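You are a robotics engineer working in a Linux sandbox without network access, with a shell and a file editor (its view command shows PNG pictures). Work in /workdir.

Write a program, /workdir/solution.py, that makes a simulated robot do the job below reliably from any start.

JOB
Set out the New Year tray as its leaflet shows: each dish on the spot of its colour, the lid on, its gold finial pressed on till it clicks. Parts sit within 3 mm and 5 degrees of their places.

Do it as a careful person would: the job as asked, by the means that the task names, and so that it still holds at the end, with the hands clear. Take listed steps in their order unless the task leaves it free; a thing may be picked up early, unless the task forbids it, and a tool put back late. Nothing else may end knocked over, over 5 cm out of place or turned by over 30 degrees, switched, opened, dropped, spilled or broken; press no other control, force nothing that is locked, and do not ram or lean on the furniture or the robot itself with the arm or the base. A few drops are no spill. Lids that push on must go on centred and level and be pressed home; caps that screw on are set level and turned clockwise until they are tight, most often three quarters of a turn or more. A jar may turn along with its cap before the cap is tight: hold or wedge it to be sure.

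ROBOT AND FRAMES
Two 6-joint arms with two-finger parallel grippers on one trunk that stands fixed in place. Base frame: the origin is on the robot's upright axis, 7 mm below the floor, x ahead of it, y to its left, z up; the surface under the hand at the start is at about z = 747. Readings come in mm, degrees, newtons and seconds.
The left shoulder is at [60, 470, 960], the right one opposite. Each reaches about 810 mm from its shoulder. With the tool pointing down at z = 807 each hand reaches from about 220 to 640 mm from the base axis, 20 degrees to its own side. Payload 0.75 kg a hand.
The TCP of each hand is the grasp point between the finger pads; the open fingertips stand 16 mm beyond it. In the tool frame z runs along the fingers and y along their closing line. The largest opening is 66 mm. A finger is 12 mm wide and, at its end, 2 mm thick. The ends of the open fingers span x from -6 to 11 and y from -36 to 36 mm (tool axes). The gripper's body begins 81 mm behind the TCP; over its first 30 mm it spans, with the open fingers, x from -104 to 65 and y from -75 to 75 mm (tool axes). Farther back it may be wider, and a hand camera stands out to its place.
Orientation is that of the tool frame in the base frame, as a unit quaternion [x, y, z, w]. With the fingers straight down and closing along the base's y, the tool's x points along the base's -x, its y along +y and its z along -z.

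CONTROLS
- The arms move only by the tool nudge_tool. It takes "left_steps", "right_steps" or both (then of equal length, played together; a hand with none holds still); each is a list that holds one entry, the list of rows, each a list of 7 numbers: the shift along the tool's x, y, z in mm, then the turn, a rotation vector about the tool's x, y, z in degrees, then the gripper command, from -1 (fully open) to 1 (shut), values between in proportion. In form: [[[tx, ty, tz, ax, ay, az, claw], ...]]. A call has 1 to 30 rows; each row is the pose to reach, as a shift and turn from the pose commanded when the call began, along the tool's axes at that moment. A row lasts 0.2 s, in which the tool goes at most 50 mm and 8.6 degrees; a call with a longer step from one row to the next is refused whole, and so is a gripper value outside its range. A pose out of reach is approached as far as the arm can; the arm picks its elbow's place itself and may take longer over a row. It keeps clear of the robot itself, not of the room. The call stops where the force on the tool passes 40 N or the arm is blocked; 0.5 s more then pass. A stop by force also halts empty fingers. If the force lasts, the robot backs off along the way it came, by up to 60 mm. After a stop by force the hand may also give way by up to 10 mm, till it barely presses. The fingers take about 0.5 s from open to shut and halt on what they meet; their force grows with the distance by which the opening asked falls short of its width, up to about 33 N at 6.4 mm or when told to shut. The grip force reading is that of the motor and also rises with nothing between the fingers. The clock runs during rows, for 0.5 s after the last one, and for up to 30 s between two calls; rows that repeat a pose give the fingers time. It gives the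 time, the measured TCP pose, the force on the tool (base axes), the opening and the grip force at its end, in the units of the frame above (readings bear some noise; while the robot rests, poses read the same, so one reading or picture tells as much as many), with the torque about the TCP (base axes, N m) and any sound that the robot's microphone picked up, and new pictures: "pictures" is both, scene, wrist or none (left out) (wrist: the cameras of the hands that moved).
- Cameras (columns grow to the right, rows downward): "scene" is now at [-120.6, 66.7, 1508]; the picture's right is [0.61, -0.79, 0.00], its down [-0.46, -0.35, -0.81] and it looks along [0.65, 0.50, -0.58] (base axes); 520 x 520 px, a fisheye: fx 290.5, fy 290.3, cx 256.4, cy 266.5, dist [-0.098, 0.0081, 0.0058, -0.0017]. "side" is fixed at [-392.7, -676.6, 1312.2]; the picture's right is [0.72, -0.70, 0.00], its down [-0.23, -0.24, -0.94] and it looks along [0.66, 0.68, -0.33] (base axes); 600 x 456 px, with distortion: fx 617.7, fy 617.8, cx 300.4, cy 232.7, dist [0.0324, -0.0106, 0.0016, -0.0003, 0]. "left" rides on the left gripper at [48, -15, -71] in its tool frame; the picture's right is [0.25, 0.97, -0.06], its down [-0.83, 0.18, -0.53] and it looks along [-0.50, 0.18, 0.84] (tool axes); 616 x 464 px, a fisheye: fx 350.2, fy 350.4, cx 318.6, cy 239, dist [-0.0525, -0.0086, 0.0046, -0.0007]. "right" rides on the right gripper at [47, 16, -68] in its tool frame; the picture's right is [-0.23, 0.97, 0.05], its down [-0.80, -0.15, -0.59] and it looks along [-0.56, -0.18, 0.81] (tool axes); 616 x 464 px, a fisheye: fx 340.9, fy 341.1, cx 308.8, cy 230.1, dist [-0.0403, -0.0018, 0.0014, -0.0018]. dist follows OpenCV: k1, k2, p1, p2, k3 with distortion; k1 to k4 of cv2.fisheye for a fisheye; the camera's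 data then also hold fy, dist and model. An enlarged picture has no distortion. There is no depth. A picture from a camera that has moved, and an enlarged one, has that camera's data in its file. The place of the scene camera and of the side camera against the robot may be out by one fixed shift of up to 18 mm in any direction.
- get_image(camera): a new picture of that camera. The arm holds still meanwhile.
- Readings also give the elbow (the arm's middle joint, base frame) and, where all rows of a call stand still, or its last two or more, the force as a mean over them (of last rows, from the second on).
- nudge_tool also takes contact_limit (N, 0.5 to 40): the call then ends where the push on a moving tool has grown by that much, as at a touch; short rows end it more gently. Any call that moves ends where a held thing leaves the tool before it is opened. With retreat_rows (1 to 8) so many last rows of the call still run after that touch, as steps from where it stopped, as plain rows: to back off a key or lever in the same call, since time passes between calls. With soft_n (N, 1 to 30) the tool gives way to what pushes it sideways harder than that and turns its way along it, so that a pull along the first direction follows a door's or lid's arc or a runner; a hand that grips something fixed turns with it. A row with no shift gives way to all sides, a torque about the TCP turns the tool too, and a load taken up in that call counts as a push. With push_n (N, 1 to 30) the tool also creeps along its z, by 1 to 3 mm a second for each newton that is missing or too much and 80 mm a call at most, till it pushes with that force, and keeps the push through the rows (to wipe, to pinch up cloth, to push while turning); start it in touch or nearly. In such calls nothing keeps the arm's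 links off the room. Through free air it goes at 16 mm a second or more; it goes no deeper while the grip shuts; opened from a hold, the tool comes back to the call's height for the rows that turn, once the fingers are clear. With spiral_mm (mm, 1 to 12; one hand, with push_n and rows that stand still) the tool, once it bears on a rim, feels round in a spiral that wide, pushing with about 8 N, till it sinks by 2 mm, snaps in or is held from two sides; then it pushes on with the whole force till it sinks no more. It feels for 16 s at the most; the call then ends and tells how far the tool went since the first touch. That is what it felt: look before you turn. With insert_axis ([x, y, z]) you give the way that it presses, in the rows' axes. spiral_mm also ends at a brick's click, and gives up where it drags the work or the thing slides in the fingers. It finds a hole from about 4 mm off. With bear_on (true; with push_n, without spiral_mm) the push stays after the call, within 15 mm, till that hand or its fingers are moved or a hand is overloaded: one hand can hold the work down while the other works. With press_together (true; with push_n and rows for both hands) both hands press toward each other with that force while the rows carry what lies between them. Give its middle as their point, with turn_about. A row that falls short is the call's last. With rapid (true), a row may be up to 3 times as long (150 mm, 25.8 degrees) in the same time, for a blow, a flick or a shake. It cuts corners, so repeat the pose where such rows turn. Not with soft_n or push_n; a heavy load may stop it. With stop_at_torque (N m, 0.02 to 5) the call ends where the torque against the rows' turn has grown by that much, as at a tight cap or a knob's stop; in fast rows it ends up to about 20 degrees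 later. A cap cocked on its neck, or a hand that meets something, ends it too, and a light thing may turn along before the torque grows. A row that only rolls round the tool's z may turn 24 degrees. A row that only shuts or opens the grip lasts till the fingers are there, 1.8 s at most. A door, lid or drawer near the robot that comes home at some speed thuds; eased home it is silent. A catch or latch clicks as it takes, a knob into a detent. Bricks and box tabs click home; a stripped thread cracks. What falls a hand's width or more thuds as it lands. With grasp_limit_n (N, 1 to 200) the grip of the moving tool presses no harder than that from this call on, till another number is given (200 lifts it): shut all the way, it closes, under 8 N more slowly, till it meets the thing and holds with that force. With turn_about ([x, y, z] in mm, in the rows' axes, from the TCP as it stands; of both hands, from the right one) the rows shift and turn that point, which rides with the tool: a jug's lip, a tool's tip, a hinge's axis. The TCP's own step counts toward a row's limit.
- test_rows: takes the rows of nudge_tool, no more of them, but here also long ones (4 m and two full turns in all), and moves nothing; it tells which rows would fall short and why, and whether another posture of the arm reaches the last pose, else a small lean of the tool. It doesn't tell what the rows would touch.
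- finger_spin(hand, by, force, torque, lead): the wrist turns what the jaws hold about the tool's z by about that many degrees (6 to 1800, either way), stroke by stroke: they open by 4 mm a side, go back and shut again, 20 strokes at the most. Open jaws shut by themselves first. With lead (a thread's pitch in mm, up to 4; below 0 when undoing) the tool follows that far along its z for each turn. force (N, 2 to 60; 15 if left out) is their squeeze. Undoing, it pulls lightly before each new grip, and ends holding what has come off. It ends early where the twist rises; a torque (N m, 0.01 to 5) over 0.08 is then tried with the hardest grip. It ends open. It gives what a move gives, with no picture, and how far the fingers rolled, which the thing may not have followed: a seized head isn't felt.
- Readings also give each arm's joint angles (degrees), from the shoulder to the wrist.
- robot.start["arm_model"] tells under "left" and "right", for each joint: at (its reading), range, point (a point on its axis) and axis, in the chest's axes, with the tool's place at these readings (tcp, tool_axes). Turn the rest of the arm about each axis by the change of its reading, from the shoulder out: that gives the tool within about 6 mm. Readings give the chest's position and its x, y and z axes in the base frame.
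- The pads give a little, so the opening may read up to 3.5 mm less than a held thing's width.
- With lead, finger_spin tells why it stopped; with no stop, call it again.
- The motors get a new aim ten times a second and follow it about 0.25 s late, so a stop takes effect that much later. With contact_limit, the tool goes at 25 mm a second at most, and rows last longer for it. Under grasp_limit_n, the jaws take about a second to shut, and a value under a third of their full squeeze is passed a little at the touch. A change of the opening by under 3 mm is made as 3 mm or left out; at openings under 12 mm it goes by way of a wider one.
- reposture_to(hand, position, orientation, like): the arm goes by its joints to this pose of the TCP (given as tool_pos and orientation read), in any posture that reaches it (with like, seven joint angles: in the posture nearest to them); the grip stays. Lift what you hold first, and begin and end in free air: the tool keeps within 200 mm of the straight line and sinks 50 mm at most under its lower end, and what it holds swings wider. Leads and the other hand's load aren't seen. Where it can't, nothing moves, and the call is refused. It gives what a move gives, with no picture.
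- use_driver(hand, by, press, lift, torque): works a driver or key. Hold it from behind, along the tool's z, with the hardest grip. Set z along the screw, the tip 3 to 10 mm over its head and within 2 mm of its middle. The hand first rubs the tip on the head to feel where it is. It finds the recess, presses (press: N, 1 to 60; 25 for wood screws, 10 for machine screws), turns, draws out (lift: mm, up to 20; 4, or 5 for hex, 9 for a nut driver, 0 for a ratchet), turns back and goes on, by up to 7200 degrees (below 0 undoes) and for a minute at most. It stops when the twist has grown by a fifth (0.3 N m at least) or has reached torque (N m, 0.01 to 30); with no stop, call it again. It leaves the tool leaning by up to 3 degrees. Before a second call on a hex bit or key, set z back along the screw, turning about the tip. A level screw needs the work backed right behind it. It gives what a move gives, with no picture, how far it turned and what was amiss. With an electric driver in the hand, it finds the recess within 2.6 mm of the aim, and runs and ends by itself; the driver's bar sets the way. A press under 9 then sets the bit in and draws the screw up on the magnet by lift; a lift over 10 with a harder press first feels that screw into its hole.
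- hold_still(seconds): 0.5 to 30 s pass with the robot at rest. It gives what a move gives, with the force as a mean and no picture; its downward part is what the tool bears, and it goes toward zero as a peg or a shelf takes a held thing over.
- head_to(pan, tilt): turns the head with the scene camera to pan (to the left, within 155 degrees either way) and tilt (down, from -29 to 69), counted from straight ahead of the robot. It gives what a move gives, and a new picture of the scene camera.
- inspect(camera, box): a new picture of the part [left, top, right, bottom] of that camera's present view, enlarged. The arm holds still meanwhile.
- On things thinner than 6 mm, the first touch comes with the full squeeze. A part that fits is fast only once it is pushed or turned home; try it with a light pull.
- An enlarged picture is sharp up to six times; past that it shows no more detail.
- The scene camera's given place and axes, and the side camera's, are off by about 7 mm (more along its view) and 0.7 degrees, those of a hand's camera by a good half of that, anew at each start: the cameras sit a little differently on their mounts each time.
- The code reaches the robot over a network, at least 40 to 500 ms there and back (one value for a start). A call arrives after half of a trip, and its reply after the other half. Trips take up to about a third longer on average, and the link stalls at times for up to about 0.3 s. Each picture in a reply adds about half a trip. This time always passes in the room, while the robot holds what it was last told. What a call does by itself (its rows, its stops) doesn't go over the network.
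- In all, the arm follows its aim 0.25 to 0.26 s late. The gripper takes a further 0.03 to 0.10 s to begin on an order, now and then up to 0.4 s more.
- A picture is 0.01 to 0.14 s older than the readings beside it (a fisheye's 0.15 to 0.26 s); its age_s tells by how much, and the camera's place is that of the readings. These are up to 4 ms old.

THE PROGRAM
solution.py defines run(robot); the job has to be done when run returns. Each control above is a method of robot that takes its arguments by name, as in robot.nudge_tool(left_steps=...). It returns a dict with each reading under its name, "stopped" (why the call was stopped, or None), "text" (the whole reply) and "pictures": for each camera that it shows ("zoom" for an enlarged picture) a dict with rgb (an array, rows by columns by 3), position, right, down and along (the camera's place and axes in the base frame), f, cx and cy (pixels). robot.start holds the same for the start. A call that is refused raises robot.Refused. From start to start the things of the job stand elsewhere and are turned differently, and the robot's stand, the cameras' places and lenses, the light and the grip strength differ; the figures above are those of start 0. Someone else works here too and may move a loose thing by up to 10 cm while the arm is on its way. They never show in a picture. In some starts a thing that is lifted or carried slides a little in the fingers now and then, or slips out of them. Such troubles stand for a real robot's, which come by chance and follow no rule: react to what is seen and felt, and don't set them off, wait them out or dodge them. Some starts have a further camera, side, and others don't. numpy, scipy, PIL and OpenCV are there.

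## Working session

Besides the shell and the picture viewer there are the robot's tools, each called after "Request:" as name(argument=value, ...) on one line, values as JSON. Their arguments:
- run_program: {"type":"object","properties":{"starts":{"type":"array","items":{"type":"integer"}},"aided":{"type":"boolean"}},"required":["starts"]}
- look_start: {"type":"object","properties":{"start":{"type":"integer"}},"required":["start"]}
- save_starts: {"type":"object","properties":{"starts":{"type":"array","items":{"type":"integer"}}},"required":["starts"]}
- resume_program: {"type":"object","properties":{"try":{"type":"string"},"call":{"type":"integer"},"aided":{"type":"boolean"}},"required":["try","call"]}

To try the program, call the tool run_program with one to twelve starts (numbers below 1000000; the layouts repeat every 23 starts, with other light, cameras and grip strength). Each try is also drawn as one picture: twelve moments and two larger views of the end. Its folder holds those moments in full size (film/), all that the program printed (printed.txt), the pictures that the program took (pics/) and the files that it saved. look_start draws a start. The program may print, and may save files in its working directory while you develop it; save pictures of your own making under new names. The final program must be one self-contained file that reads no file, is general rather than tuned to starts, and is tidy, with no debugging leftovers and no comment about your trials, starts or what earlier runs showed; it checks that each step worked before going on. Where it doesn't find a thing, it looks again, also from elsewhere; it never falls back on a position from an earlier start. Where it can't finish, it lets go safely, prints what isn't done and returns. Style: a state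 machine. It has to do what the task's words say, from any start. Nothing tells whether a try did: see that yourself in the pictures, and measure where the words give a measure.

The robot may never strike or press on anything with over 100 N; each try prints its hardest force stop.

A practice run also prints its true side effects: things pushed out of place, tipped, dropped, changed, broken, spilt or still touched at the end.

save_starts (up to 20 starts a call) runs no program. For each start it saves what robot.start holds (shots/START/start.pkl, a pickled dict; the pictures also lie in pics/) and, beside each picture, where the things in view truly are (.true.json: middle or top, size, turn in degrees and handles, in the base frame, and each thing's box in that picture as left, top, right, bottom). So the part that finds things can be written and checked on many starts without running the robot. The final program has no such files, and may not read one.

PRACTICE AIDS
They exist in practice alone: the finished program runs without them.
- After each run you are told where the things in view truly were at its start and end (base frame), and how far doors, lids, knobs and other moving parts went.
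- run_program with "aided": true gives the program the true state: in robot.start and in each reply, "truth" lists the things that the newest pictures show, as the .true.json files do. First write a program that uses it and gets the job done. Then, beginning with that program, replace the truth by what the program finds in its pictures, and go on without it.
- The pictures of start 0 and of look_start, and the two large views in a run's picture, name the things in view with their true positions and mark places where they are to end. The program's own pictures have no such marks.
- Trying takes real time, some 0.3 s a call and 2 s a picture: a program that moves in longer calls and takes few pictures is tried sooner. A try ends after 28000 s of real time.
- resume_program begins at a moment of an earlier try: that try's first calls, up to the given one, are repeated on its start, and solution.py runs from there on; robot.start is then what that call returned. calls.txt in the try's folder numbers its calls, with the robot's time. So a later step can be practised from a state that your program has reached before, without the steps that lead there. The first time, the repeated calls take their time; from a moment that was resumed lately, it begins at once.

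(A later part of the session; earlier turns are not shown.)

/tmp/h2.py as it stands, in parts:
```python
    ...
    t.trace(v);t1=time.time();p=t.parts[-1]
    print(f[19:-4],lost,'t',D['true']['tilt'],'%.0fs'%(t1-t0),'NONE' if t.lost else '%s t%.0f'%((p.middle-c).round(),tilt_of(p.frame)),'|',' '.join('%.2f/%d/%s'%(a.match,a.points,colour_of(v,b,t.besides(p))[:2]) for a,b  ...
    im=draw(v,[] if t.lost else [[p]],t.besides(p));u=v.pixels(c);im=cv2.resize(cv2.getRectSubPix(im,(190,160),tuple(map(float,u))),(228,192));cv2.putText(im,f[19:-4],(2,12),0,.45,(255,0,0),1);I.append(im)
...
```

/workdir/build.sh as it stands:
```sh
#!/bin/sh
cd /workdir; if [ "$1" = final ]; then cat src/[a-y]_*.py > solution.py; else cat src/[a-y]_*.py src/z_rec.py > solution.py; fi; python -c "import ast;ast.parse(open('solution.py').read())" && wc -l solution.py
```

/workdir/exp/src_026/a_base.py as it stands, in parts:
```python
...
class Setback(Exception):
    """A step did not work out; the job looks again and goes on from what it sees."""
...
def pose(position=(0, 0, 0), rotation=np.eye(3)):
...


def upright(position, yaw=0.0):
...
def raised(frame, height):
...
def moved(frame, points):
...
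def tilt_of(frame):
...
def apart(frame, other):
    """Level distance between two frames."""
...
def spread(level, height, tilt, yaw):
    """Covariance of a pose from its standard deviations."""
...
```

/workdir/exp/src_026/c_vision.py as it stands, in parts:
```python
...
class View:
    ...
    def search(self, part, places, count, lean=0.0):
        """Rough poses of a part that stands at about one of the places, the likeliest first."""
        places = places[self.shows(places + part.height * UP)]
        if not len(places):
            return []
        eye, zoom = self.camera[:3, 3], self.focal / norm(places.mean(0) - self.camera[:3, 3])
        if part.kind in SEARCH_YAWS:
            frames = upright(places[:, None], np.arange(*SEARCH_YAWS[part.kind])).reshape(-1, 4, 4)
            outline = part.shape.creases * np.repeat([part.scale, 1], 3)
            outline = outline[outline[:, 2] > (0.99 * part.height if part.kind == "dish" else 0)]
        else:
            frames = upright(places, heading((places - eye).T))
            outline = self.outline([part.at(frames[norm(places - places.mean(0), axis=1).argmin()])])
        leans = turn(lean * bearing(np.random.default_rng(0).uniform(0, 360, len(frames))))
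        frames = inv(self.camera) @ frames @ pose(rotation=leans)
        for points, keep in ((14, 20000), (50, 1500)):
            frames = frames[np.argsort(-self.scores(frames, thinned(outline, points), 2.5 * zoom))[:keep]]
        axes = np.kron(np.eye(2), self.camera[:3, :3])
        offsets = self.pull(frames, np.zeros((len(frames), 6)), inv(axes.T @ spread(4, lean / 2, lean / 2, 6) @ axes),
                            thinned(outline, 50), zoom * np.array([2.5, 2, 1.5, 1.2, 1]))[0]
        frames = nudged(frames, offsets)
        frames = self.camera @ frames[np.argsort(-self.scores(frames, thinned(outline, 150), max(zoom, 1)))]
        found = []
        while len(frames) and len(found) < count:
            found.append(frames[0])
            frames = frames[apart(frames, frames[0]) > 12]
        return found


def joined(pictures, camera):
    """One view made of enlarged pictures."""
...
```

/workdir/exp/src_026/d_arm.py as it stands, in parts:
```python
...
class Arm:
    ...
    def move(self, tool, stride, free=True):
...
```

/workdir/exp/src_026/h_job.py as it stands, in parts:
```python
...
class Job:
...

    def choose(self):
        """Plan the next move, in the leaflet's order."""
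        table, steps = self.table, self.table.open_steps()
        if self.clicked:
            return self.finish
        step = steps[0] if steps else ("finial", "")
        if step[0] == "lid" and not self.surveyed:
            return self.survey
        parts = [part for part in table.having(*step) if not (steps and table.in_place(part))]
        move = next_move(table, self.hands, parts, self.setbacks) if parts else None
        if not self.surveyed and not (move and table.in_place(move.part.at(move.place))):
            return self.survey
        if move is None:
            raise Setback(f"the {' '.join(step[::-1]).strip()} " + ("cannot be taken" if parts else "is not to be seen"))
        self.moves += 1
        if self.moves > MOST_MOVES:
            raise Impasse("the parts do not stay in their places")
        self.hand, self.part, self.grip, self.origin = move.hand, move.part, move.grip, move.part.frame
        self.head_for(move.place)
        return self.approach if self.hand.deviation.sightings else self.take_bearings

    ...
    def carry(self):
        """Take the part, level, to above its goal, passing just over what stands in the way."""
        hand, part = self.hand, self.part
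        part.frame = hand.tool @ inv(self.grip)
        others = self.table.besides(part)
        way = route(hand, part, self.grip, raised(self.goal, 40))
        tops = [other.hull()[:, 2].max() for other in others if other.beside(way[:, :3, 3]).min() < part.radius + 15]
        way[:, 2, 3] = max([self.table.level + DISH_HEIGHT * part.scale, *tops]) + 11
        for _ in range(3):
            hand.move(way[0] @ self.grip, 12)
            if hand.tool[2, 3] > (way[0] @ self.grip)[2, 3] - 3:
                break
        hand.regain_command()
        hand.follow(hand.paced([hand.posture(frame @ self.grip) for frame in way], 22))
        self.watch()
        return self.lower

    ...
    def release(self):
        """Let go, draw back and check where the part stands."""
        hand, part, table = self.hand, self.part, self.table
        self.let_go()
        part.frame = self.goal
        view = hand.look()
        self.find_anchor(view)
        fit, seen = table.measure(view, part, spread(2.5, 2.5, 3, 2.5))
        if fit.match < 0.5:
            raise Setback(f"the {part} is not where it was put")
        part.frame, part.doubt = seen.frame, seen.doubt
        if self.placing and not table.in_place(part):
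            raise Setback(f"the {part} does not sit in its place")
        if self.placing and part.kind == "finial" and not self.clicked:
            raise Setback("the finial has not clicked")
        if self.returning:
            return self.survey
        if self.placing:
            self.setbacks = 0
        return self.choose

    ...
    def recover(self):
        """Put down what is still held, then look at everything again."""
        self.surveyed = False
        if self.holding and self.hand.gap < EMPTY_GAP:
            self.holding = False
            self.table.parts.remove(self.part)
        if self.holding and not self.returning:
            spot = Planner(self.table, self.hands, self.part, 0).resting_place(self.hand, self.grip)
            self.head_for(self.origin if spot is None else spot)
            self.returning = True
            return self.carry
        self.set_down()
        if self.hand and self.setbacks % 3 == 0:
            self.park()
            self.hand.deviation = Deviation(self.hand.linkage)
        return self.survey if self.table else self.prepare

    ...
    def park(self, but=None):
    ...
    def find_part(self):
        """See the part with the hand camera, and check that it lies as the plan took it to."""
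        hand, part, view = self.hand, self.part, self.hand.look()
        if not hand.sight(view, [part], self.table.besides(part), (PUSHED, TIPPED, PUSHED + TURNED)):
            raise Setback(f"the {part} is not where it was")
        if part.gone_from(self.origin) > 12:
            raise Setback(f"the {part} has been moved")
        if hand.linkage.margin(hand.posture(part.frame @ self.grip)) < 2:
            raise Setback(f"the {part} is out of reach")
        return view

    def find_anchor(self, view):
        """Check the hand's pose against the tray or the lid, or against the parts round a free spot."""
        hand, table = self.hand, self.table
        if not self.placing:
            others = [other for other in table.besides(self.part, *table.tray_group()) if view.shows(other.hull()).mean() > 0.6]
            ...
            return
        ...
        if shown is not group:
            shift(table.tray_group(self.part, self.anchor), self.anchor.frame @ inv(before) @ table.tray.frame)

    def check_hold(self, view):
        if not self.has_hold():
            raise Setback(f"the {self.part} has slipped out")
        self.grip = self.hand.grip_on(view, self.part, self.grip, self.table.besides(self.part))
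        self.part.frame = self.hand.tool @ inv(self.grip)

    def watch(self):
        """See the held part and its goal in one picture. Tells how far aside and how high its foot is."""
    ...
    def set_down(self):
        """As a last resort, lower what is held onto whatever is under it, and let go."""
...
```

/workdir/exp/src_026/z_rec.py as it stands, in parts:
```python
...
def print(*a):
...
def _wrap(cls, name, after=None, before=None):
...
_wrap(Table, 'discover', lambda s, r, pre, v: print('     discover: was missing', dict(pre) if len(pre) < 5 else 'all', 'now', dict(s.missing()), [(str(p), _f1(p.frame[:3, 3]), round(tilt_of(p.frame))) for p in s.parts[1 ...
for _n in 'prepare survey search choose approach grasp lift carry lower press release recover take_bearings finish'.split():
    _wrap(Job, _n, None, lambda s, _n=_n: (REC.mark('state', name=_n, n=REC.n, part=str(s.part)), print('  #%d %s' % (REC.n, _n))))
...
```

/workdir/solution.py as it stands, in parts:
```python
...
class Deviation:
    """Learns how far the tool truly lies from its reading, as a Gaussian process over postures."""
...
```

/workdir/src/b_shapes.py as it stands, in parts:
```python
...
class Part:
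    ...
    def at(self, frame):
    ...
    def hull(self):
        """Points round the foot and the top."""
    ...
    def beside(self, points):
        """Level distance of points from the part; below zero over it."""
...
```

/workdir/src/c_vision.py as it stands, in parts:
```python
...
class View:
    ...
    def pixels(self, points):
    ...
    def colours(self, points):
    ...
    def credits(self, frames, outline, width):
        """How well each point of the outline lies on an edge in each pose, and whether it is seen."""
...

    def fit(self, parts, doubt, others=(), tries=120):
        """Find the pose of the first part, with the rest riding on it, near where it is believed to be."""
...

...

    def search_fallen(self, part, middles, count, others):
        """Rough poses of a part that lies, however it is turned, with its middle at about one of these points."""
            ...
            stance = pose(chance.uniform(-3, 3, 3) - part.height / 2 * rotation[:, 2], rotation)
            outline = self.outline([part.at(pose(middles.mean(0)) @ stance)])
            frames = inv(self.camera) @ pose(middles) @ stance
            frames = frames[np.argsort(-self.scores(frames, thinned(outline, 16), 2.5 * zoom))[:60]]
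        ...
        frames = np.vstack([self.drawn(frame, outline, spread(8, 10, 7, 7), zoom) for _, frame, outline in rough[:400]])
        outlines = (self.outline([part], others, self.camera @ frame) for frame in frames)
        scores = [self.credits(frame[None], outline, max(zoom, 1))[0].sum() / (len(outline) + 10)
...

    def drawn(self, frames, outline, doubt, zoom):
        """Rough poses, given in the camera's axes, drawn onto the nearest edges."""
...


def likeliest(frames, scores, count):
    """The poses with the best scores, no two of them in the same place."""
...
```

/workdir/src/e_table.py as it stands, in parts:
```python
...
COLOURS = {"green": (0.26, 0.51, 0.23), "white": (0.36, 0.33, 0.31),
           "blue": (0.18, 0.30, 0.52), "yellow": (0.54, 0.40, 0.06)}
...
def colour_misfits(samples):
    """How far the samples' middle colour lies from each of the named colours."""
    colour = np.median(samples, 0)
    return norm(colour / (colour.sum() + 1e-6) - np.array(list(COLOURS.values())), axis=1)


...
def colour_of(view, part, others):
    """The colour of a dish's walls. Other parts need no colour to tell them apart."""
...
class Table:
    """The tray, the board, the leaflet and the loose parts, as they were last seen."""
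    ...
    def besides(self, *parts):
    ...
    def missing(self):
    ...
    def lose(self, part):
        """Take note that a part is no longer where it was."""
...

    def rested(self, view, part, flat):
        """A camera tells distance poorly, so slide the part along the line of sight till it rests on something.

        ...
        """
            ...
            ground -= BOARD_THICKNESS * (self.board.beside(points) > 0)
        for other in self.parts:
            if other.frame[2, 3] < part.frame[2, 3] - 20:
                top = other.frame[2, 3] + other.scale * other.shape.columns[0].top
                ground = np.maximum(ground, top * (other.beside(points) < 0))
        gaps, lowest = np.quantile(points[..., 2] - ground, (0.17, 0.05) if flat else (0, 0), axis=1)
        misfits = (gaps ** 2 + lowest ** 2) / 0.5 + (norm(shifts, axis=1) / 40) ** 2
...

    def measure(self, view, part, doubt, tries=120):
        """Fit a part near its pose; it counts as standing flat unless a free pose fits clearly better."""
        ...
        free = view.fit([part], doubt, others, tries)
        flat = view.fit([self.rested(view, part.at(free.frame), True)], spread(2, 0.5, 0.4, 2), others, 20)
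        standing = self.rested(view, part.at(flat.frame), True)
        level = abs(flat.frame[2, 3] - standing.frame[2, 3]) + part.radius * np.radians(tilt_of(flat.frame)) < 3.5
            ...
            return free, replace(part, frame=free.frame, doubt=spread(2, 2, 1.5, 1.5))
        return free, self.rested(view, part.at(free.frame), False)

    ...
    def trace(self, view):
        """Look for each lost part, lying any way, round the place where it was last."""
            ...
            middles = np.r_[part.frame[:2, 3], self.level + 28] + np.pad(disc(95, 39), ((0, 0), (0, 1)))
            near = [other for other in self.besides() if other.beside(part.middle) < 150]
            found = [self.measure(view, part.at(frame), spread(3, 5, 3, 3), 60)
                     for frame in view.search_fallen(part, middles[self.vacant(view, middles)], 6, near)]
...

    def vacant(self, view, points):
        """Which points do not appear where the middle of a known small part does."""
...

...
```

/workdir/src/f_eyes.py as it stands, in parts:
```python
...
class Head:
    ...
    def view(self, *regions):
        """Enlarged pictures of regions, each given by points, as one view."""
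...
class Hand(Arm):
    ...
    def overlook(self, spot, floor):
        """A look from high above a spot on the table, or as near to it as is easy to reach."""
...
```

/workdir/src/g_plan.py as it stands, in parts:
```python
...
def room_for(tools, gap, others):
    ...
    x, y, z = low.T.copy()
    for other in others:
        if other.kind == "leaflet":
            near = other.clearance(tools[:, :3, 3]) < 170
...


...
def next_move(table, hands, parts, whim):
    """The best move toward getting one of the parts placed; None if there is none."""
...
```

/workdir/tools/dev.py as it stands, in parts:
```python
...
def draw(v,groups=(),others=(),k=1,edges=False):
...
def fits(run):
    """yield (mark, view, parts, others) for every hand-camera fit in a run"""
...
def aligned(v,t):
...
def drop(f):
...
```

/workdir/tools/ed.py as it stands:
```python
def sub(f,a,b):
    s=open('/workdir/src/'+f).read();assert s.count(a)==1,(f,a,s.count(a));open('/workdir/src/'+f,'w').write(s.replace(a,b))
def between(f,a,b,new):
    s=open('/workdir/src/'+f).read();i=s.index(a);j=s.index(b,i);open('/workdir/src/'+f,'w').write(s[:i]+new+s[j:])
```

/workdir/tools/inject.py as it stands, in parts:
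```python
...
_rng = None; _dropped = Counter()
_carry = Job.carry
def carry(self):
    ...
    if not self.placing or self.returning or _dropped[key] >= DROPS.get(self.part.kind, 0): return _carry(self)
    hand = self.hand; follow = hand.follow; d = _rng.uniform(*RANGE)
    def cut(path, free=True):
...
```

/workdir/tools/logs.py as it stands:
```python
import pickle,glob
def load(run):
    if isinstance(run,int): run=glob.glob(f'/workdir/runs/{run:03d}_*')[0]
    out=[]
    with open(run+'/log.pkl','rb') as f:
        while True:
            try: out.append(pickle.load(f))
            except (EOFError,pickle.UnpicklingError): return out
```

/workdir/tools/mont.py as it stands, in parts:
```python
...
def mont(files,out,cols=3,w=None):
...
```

```bash
cd /workdir && export OMP_NUM_THREADS=1 OPENBLAS_NUM_THREADS=1 && cat > /tmp/h3.py <<'E'
exec(open('/workdir/tools/dev.py').read())
I=[];M=[]
_m=Table.measure
def meas(s,*a):
    r=_m(s,*a);M.append(r);return r
Table.measure=meas
for f,ks in (('026_6_401',(0,3,4)),('025_3_101',(0,1,3))):
    D,t,v,lost=drop('/workdir/exp/drops/%s.pkl'%f);m=aligned(v,t);O=t.besides()
    c=D['true']['centre']+D['off'];lost.frame=upright(D['at']);t.lost=[lost];M.clear();t.trace(v)
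    for k in ks:
        im=draw(v,[[M[k][1].at(M[k][0].frame)]],O,k=2,edges=True);u=v.pixels(D['at'])*2;I.append(cv2.getRectSubPix(im,(460,440),tuple(map(float,u))))
mont(I,'/tmp/a.png',3,460)
E
python /tmp/h3.py
```

```text
(no output)
```

View /tmp/a.png

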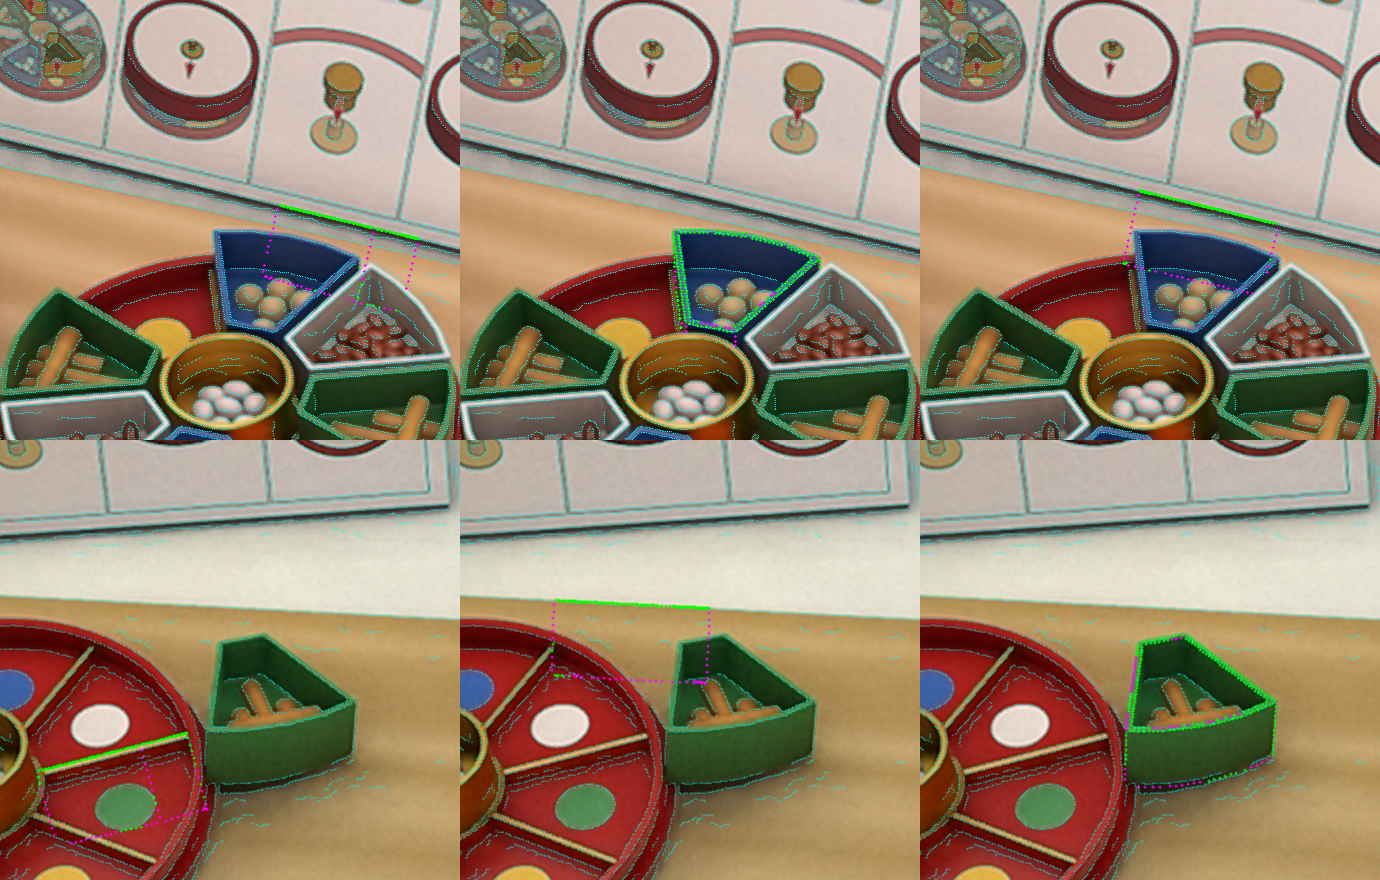

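```bash
cd /workdir && export OMP_NUM_THREADS=1 OPENBLAS_NUM_THREADS=1 && python - <<'E'
exec(open('tools/ed.py').read())
sub('c_vision.py','''            outline = self.outline([part.at(pose(middles.mean(0)) @ stance)])
''','''            outline = self.even_outline(part.at(pose(middles.mean(0)) @ stance))
''')
between('c_vision.py','        outlines = (self.outline([part], others','    def drawn(','''        frames = self.camera @ frames
        return likeliest(frames, np.array([self.evidence(part.at(frame), others) for frame in frames]), count)

    def evidence(self, part, others):
        """How much speaks for a part's pose, from 0 to 1, whichever way it is turned."""
        outline, frame = self.even_outline(part, others), inv(self.camera) @ part.frame
        return self.credits(frame[None], outline, max(self.focal / norm(frame[:3, 3]), 1))[0].sum() / (len(outline) + 10)

''')
sub('c_vision.py','''    def fit(self, parts''','''    def even_outline(self, part, others=()):
        """The outline with only one of the points that fall together in the picture."""
        outline = self.outline([part], others)
        cells = self.pixels(moved(part.frame, outline[:, :3])) // 2.5
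        return outline[np.sort(np.unique(cells @ [1, 10000], return_index=True)[1])]

    def fit(self, parts''')
between('e_table.py','            found = [self.measure(view, part.at(frame), spread(3, 5','    def vacant','''            found = [self.measure(view, part.at(frame), spread(3, 5, 3, 3), 60)[1]
                     for frame in view.search_fallen(part, middles[self.vacant(view, middles)], 6, near)]
            found = [(view.evidence(seen, near), seen) for seen in found
                     if self.vacant(view, seen.middle) and colour_of(view, seen, near) == part.colour]
            evidence, seen = max(found, key=lambda pair: pair[0], default=(0, None))
            if evidence > 0.6:
                self.lost.remove(part)
                self.parts.append(seen)

''')
sub('e_table.py','''            if other.frame[2, 3] < part.frame[2, 3] - 20:
                top = other.frame[2, 3] + other.scale * other.shape.columns[0].top
                ground = np.maximum(ground, top * (other.beside(points) < 0))
''','''            if other.frame[2, 3] < part.frame[2, 3] + 10 and tilt_of(other.frame) < 4 and other is not self.tray:
                top = other.frame[2, 3] + other.scale * other.shape.columns[0].top
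                ground = np.maximum(ground, top * (other.beside(points) < -5))
''')
sub('e_table.py','''        for other in self.parts:
            if other.frame[2, 3] < part''','''        for other in others:
            if other.frame[2, 3] < part''')
sub('e_table.py','def rested(self, view, part, flat)','def rested(self, view, part, others, flat)')
sub('e_table.py','self.rested(view, part.at(free.frame), True)','self.rested(view, part.at(free.frame), others, True)')
sub('e_table.py','self.rested(view, part.at(flat.frame), True)','self.rested(view, part.at(flat.frame), others, True)')
sub('e_table.py','self.rested(view, part.at(free.frame), False)','self.rested(view, part.at(free.frame), others, False)')
E
sed -i "s|'%.2f/%d/%s'%(a.match,a.points,|'%.2f/%d/%s'%(v.evidence(b,t.besides(p)),norm(v.pixels(b.middle)-v.pixels(c)),|" /tmp/h2.py; python /tmp/h2.py 0
```

```text
022_9_510 yellow dish t 0 6s [-2. -1. -0.] t0 | 0.86/2/ye 0.86/2/ye 0.88/136/ye 0.38/133/wh 0.88/136/ye 0.41/124/ye
022_9_563 lid t 0 2s [1. 3. 0.] t0 | 0.88/3/ 0.34/132/ 0.00/98/ 0.88/3/ 0.87/3/ 0.88/3/
022_9_86 green dish t 19 7s [-0.  0. -0.] t18 | 0.70/0/gr 0.68/79/ot 0.64/78/ot 0.59/79/ot 0.54/4/gr 0.30/122/ye
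023_13_149 green dish t 0 7s [-1. -0. -0.] t0 | 0.74/0/gr 0.40/115/ye 0.50/101/wh 0.37/128/ye 0.13/103/ye 0.50/22/wh
023_18_293 blue dish t 0 5s [ 3. -3. -1.] t0 | 0.74/3/bl 0.75/3/bl 0.37/98/wh 0.54/28/bl 0.52/15/wh 0.44/2/bl
025_21_201 white dish t 8 6s [-0.  1. -0.] t8 | 0.80/1/wh 0.75/60/ot 0.80/1/wh 0.62/4/wh 0.60/24/wh 0.63/62/ot
025_21_32 cup t 11 2s [-1. -0. -1.] t9 | 0.82/1/ 0.76/0/ 0.47/7/ 0.60/4/ 0.47/115/ 0.39/33/
025_21_634 blue dish t 20 7s [ 1. -1. -1.] t19 | 0.79/1/bl 0.75/66/ot 0.51/67/wh 0.53/119/wh 0.24/66/wh 0.61/64/ye
025_21_78 green dish t 9 7s [-1. -0.  0.] t9 | 0.76/1/gr 0.70/63/ye 0.68/65/ye 0.66/69/ot 0.58/15/gr 0.63/15/gr
025_35_32 cup t 26 3s [-4.  1.  1.] t25 | 0.75/2/ 0.79/3/ 0.61/17/ 0.61/20/ 0.51/2/ 0.45/4/
025_35_77 green dish t 90 7s [-5.  2.  0.] t92 | 0.70/4/gr 0.74/5/gr 0.70/144/ot 0.64/117/ot 0.49/98/wh 0.60/141/ot
025_37_221 white dish t 0 8s [-1.  0.  1.] t0 | 0.85/0/wh 0.67/194/ot 0.84/0/wh 0.72/2/wh 0.62/23/wh 0.59/191/ot
025_37_32 cup t 0 3s [ 7.  2. -8.] t0 | 0.83/1/ 0.82/1/ 0.81/0/ 0.43/67/ 0.47/57/ 0.45/67/
025_37_341 blue dish t 0 7s [1. 1. 1.] t5 | 0.12/8/bl 0.64/2/bl 0.56/93/ye 0.40/0/wh 0.27/52/wh 0.74/67/gr
025_37_79 green dish t 29 7s [-0. -1.  1.] t28 | 0.82/1/gr 0.67/4/gr 0.63/92/ot 0.81/1/gr 0.70/16/wh 0.61/90/ot
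025_3_101 green dish t 10 7s [-0.  0.  1.] t10 | 0.71/0/gr 0.58/82/ot 0.65/88/ot 0.58/86/ot 0.58/95/ot 0.59/81/ot
025_3_171 white dish t 0 7s [ 1. -1. -0.] t0 | 0.87/1/wh 0.62/31/wh 0.28/115/ot 0.62/126/ye 0.87/1/wh 0.65/126/ye
025_3_244 blue dish t 39 6s [-0. -0.  2.] t40 | 0.81/1/bl 0.47/5/bl 0.45/79/wh 0.46/74/wh 0.31/76/ye 0.62/5/bl
025_3_34 cup t 10 2s [ 1. -0.  0.] t10 | 0.71/1/ 0.67/0/ 0.60/1/ 0.42/67/ 0.49/16/ 0.55/73/
025_3_414 yellow dish t 21 7s [1. 0. 1.] t20 | 0.69/2/ye 0.78/1/ye 0.46/46/wh 0.46/57/bl 0.30/32/ye 0.52/23/ye
026_10_110 green dish t 0 6s [-3.  0.  0.] t0 | 0.06/127/wh 0.76/2/gr 0.76/2/gr 0.07/127/wh 0.36/118/wh 0.26/89/ye
026_10_196 white dish t 0 7s [-1.  2.  0.] t0 | 0.92/2/wh 0.91/2/wh 0.65/95/ot 0.69/113/ot 0.50/100/ye 0.69/77/ot
026_5_119 green dish t 0 7s [ 1. -1. -0.] t0 | 0.74/1/gr 0.37/83/wh 0.73/1/gr 0.18/132/wh 0.52/25/wh 0.47/6/gr
026_6_401 blue dish t 0 7s [1. 1. 0.] t0 | 0.76/1/bl 0.75/1/bl 0.36/52/ye 0.33/38/wh 0.35/67/wh 0.52/17/bl
026_6_71 green dish t 0 7s [ 0. -2.  0.] t0 | 0.80/2/gr 0.80/2/gr 0.54/13/gr 0.54/26/wh 0.38/135/ye 0.34/92/bl
```

```bash
cd /workdir && export OMP_NUM_THREADS=1 OPENBLAS_NUM_THREADS=1 && python - <<'E'
exec(open('tools/ed.py').read())
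sub('c_vision.py','def search_fallen(self, part, middles, count, others)','def search_fallen(self, part, middles, count)')
sub('c_vision.py','[self.evidence(part.at(frame), others) for','[self.evidence(part.at(frame)) for')
sub('c_vision.py','def evidence(self, part, others)','def evidence(self, part, others=())')
between('e_table.py','            near = [other for other','            evidence, seen =','''            others = self.besides()
            found = [self.measure(view, self.rested(view, part.at(frame), others, False), spread(3, 5, 3, 3), 60)[1]
                     for frame in view.search_fallen(part, middles[self.vacant(view, middles)], 10)]
            found = [(view.evidence(seen, others), seen) for seen in found
                     if self.vacant(view, seen.middle) and colour_of(view, seen, others) == part.colour]
''')
sub('e_table.py','''    """How far the samples' middle colour lies from each of the named colours."""
    colour = np.median(samples, 0)
    return norm(colour / (colour.sum() + 1e-6) - np.array(list(COLOURS.values())), axis=1)
''','''    """Within what distance of each of the named colours most of the samples lie."""
    hues = samples / (samples.sum(1, keepdims=True) + 1e-6)
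    return np.quantile(norm(hues[:, None] - np.array(list(COLOURS.values())), axis=2), 0.65, axis=0)
''')
E
sed -i "s|colour_of(v,b,t.besides(p))\[:2\]) for a,b in M)|colour_of(v,b,t.besides(p))[:2]+'%.2f'%CM[0].min()) for a,b in M if v.evidence(b,t.besides(p))>.55)|; s|^Table.measure=meas|Table.measure=meas;CM=[0];_c=colour_misfits\ndef colour_misfits(s):\n    CM[0]=_c(s);return CM[0]|" /tmp/h2.py; python /tmp/h2.py 0 > /tmp/o1 &
cat > /tmp/h4.py <<'E'
exec(open('/workdir/tools/dev.py').read())
CM=[0];_c=colour_misfits
def colour_misfits(s):
    CM[0]=_c(s);CM[1:]=[len(s)];return CM[0]
for run in sorted(glob.glob('/workdir/runs/026*')):
    W={}
    for k,view,parts,others in fits(run):
        p=parts[0]
        if p.kind=='dish' and k['state'] in('approach','take_bearings') and k['fit'].match>.6 and k['fit'].points>24:
            c=colour_of(view(),p.at(k['fit'].frame),others)
            if c!='unseen': W.setdefault(p.colour,[]).append((round(float(CM[0][list(COLOURS).index(p.colour)]),2),c==p.colour,CM[1]))
    print(run[14:],{c:(max(w)[0],sum(not x[1] for x in w),len(w)) for c,w in sorted(W.items())},flush=True)
E
python /tmp/h4.py; wait; cat /tmp/o1
```

```text
026_start0 {'blue': (0.08, 0, 3), 'green': (0.07, 0, 3), 'white': (0.03, 0, 2), 'yellow': (0.13, 0, 3)}
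026_start10 {'blue': (0.09, 0, 3), 'green': (0.1, 0, 4), 'white': (0.05, 0, 8), 'yellow': (0.09, 0, 5)}
026_start15 {'blue': (0.08, 0, 3), 'green': (0.11, 0, 3), 'white': (0.03, 0, 2), 'yellow': (0.12, 0, 2)}
026_start17 {'blue': (0.09, 0, 3), 'green': (0.11, 0, 4), 'white': (0.04, 0, 2), 'yellow': (0.11, 0, 4)}
026_start19 {}
026_start2 {'blue': (0.08, 0, 4), 'green': (0.08, 0, 3), 'white': (0.05, 0, 3), 'yellow': (0.1, 0, 5)}
026_start21 {'blue': (0.09, 0, 3), 'green': (0.11, 0, 3), 'white': (0.06, 0, 3), 'yellow': (0.1, 0, 3)}
026_start22 {'blue': (0.08, 0, 3), 'green': (0.1, 0, 3), 'white': (0.03, 0, 4), 'yellow': (0.12, 0, 2)}
026_start4 {'blue': (0.1, 0, 3), 'green': (0.09, 0, 3), 'white': (0.03, 0, 4), 'yellow': (0.11, 0, 3)}
026_start5 {'blue': (0.08, 0, 4), 'green': (0.11, 0, 4), 'white': (0.05, 0, 4), 'yellow': (0.07, 0, 2)}
026_start6 {'blue': (0.08, 0, 3), 'green': (0.12, 0, 5), 'white': (0.05, 0, 4), 'yellow': (0.12, 0, 3)}
026_start7 {'blue': (0.1, 0, 3), 'green': (0.09, 0, 3), 'white': (0.03, 0, 3), 'yellow': (0.11, 0, 4)}
022_9_510 yellow dish t 0 7s [-2. -1. -0.] t0 | 0.86/2/ye0.12 0.86/2/ye0.12 0.87/136/ye0.04 0.67/132/ye0.11
022_9_563 lid t 0 3s [1. 3. 0.] t0 | 0.88/3/0.11 0.88/3/0.11 0.88/3/0.11
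022_9_86 green dish t 19 6s [-1. -0.  0.] t19 | 0.72/1/gr0.06 0.69/79/ot0.28 0.69/78/ot0.43 0.64/78/ot0.45 0.61/66/ot0.22
023_13_149 green dish t 0 7s [-1. -0. -0.] t0 | 0.74/0/gr0.09 0.56/108/wh0.18 0.56/99/wh0.18 0.71/1/gr0.09
023_18_293 blue dish t 0 6s [ 3. -3. -1.] t0 | 0.75/3/bl0.07 0.74/3/bl0.07 0.57/29/ot0.26
025_21_201 white dish t 8 7s [ 0.  1. -0.] t8 | 0.80/1/wh0.02 0.77/60/ot0.39 0.80/0/wh0.02 0.67/26/wh0.20 0.61/4/wh0.02 0.73/59/ot0.39 0.61/4/wh0.02 0.58/16/wh0.10 0.62/10/ot0.20 0.57/52/ot0.24
025_21_32 cup t 11 3s [-1. -0. -1.] t9 | 0.81/1/0.24 0.67/3/0.24 0.66/3/0.24 0.61/1/0.24
025_21_634 blue dish t 20 6s [ 2. -1. -1.] t19 | 0.79/1/bl0.06 0.74/66/ot0.37 0.58/122/wh0.12 0.56/61/ot0.27 0.56/16/bl0.07 0.60/71/wh0.16 0.73/68/ot0.32 0.58/56/ot0.29 0.63/127/ot0.20
025_21_78 green dish t 9 6s [-1. -0. -0.] t9 | 0.76/1/gr0.08 0.70/65/ot0.27 0.72/64/ot0.23 0.61/15/gr0.10 0.66/70/ot0.39 0.66/1/gr0.08 0.63/15/gr0.11 0.60/7/gr0.11 0.61/89/ot0.21 0.58/22/ot0.22
025_35_32 cup t 26 3s [-4.  1.  1.] t25 | 0.77/2/0.22 0.79/3/0.22 0.67/18/0.22 0.61/20/0.22
025_35_77 green dish t 90 6s [-6.  2.  0.] t92 | 0.72/3/gr0.10 0.76/5/gr0.12 0.72/141/ot0.40 0.60/101/wh0.10 0.67/117/ot0.39 0.60/141/ot0.46 0.64/126/ot0.30 0.62/118/ot0.48 0.62/140/ot0.47
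025_37_221 white dish t 0 6s [-1.  0.  1.] t0 | 0.85/0/wh0.04 0.62/193/ot0.42 0.84/0/wh0.04 0.85/0/wh0.04 0.65/202/ot0.24 0.66/24/ot0.22 0.77/182/gr0.10 0.82/1/wh0.04
025_37_32 cup t 0 3s [ 7.  2. -8.] t0 | 0.82/1/0.04 0.82/1/0.04 0.82/0/0.04
025_37_341 blue dish t 0 6s [-14.  -4.  14.] t87 | 0.60/1/bl0.12 0.57/94/ot0.34 0.74/67/gr0.10
025_37_79 green dish t 29 6s [-0. -1.  1.] t27 | 0.83/0/gr0.09 0.68/3/gr0.10 0.82/1/gr0.09 0.63/95/ot0.42 0.63/92/ot0.48 0.71/17/wh0.19 0.58/53/ot0.31 0.62/82/ot0.36 0.58/14/wh0.20
025_3_101 green dish t 10 7s [-0.  0.  1.] t10 | 0.70/0/gr0.05 0.64/88/ot0.34 0.66/88/ot0.30 0.61/82/ot0.37 0.65/83/ot0.30 0.59/95/ot0.30 0.59/80/ot0.44 0.62/135/ot0.38 0.59/134/ot0.37
025_3_171 white dish t 0 7s [ 1. -1. -0.] t0 | 0.87/1/wh0.02 0.62/126/ot0.23 0.64/31/wh0.07 0.65/125/ot0.21 0.87/1/wh0.02 0.56/17/wh0.02 0.56/4/wh0.06 0.56/116/ot0.36 0.86/1/wh0.02
025_3_244 blue dish t 39 6s [-1. -1.  2.] t40 | 0.82/0/bl0.05 0.67/3/bl0.11
025_3_34 cup t 10 3s [ 0. -0.  1.] t12 | 0.72/1/0.11 0.74/0/0.11 0.59/1/0.11 0.61/30/0.11 0.66/1/0.11
025_3_414 yellow dish t 21 7s [ 1. -0.  1.] t20 | 0.69/51/ot0.27 0.77/1/ye0.07 0.78/1/ye0.07 0.57/24/ot0.21 0.60/31/ot0.21
026_10_110 green dish t 0 6s [-3.  0.  0.] t0 | 0.56/125/bl0.15 0.76/2/gr0.14 0.59/125/bl0.15 0.76/2/gr0.13 0.57/87/ye0.08 0.59/110/wh0.19
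026_10_196 white dish t 0 7s [-1.  2.  0.] t0 | 0.92/2/wh0.04 0.91/2/wh0.04 0.66/96/ot0.46 0.71/113/ot0.27 0.68/78/ot0.43 0.65/93/ot0.45 0.69/77/ot0.43 0.57/114/ot0.46 0.60/74/ot0.39 0.59/113/ot0.27
026_5_119 green dish t 0 7s [ 1. -1. -0.] t0 | 0.74/1/gr0.10 0.73/1/gr0.10 0.56/25/ot0.21 0.74/2/gr0.10
026_6_401 blue dish t 0 7s [1. 1. 0.] t0 | 0.75/1/bl0.07 0.62/20/wh0.01 0.58/71/ot0.23 0.56/16/ot0.23 0.60/101/wh0.10 0.61/20/bl0.07
026_6_71 green dish t 0 7s [ 0. -2.  0.] t0 | 0.80/2/gr0.06 0.80/2/gr0.06 0.80/1/gr0.06
```

```bash
cd /workdir && export OMP_NUM_THREADS=1 OPENBLAS_NUM_THREADS=1 && python - <<'E'
exec(open('tools/ed.py').read())
sub('h_job.py','''    def choose(self):
''','''    def retrieve(self):
        """Look from above for a part that has fallen or is no longer where it was."""
        self.table.trace(self.hand.overlook(np.r_[self.part.frame[:2, 3], self.table.level], self.floor))
        return self.survey

    def choose(self):
''')
sub('h_job.py','''        move = next_move(table, self.hands, parts, self.setbacks) if parts else None
''','''        move = None if table.missing()[step] else next_move(table, self.hands, parts, self.setbacks)
''')
sub('h_job.py','''("cannot be taken" if parts else "is not to be seen")''','''("is not to be seen" if table.missing()[step] else "cannot be taken")''')
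sub('h_job.py','''        for _ in range(3):
            hand.move(way[0] @ self.grip, 12)
''','''        if tilt_of(part.frame) > 10:
            hand.move(raised(hand.tool, max(way[0, 2, 3] - part.hull()[:, 2].min(), 0)), 8)
        for _ in range(3):
            hand.move(way[0] @ self.grip, 12)
''')
sub('h_job.py','''            self.table.parts.remove(self.part)
''','''            self.part.frame = self.hand.tool @ inv(self.grip)
            self.table.lose(self.part)
''')
sub('h_job.py','''        self.set_down()
        if self.hand and''','''        self.set_down()
        if self.table and self.part in self.table.lost:
            return self.retrieve
        if self.hand and''')
sub('h_job.py','''            raise Setback(f"the {part} is not where it was")
        if part.gone''','''            self.table.lose(part)
            raise Setback(f"the {part} is not where it was")
        if part.gone''')
sub('h_job.py','''            raise Setback(f"the {part} is not where it was put")''','''            table.lose(part)
            raise Setback(f"the {part} is not where it was put")''')
sub('h_job.py','''self.anchor.frame @ inv(before) @ table.tray.frame)
''','''self.anchor.frame @ inv(before) @ table.tray.frame)
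        if apart(self.anchor.frame, before) > 10:
            raise Setback(f"the {self.anchor} has moved")
''')
sub('z_rec.py','recover take_bearings','recover retrieve take_bearings')
sub('z_rec.py',"for _n in 'prepare","_wrap(Table, 'trace', lambda s, r, pre, v: pre and print('     trace', pre, '->', [(str(p), _f1(p.middle), round(tilt_of(p.frame)), round(float(v.evidence(p, s.besides(p))), 2)) for p in s.parts[len(s.parts) - len(pre) + len(s.lost):]]), lambda s, v: [str(p) for p in s.lost])\nfor _n in 'prepare")
E
grep -n "setbacks % 3" -B8 -A5 src/h_job.py
```

```text
257-        if self.holding and not self.returning:
258-            spot = Planner(self.table, self.hands, self.part, 0).resting_place(self.hand, self.grip)
259-            self.head_for(self.origin if spot is None else spot)
260-            self.returning = True
261-            return self.carry
262-        self.set_down()
263-        if self.table and self.part in self.table.lost:
264-            return self.retrieve
265:        if self.hand and self.setbacks % 3 == 0:
266-            self.park()
267-            self.hand.deviation = Deviation(self.hand.linkage)
268-        return self.survey if self.table else self.prepare
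269-
270-    def finish(self):
```

```bash
cd /workdir && export OMP_NUM_THREADS=1 OPENBLAS_NUM_THREADS=1 && python - <<'E'
exec(open('tools/ed.py').read())
between('h_job.py','        if self.table and self.part in self.table.lost:','    def finish','''        if self.hand and self.setbacks % 3 == 0:
            self.park()
            self.hand.deviation = Deviation(self.hand.linkage)
        elif self.hand and self.part in self.table.lost:
            return self.retrieve
        return self.survey if self.table else self.prepare

''')
E
python - <<'E'
s=open('/workdir/tools/inject.py').read()
s=s.replace("    hand = self.hand; follow","    if _rng.random() > DROPS[self.part.kind]:\n        _dropped[key] += 1; return _carry(self)\n    hand = self.hand; follow")
open('/workdir/tools/inject.py','w').write(s)
E
rm -rf runs/00[3-9]_* runs/01[01]_* runs/024* runs/025*; ./build.sh; (echo "SEED=0; DROPS=dict(cup=.4,dish=.5,lid=1,finial=1); RANGE=(10,130)"; cat tools/inject.py) >> solution.py
```

```text
2093 solution.py
```

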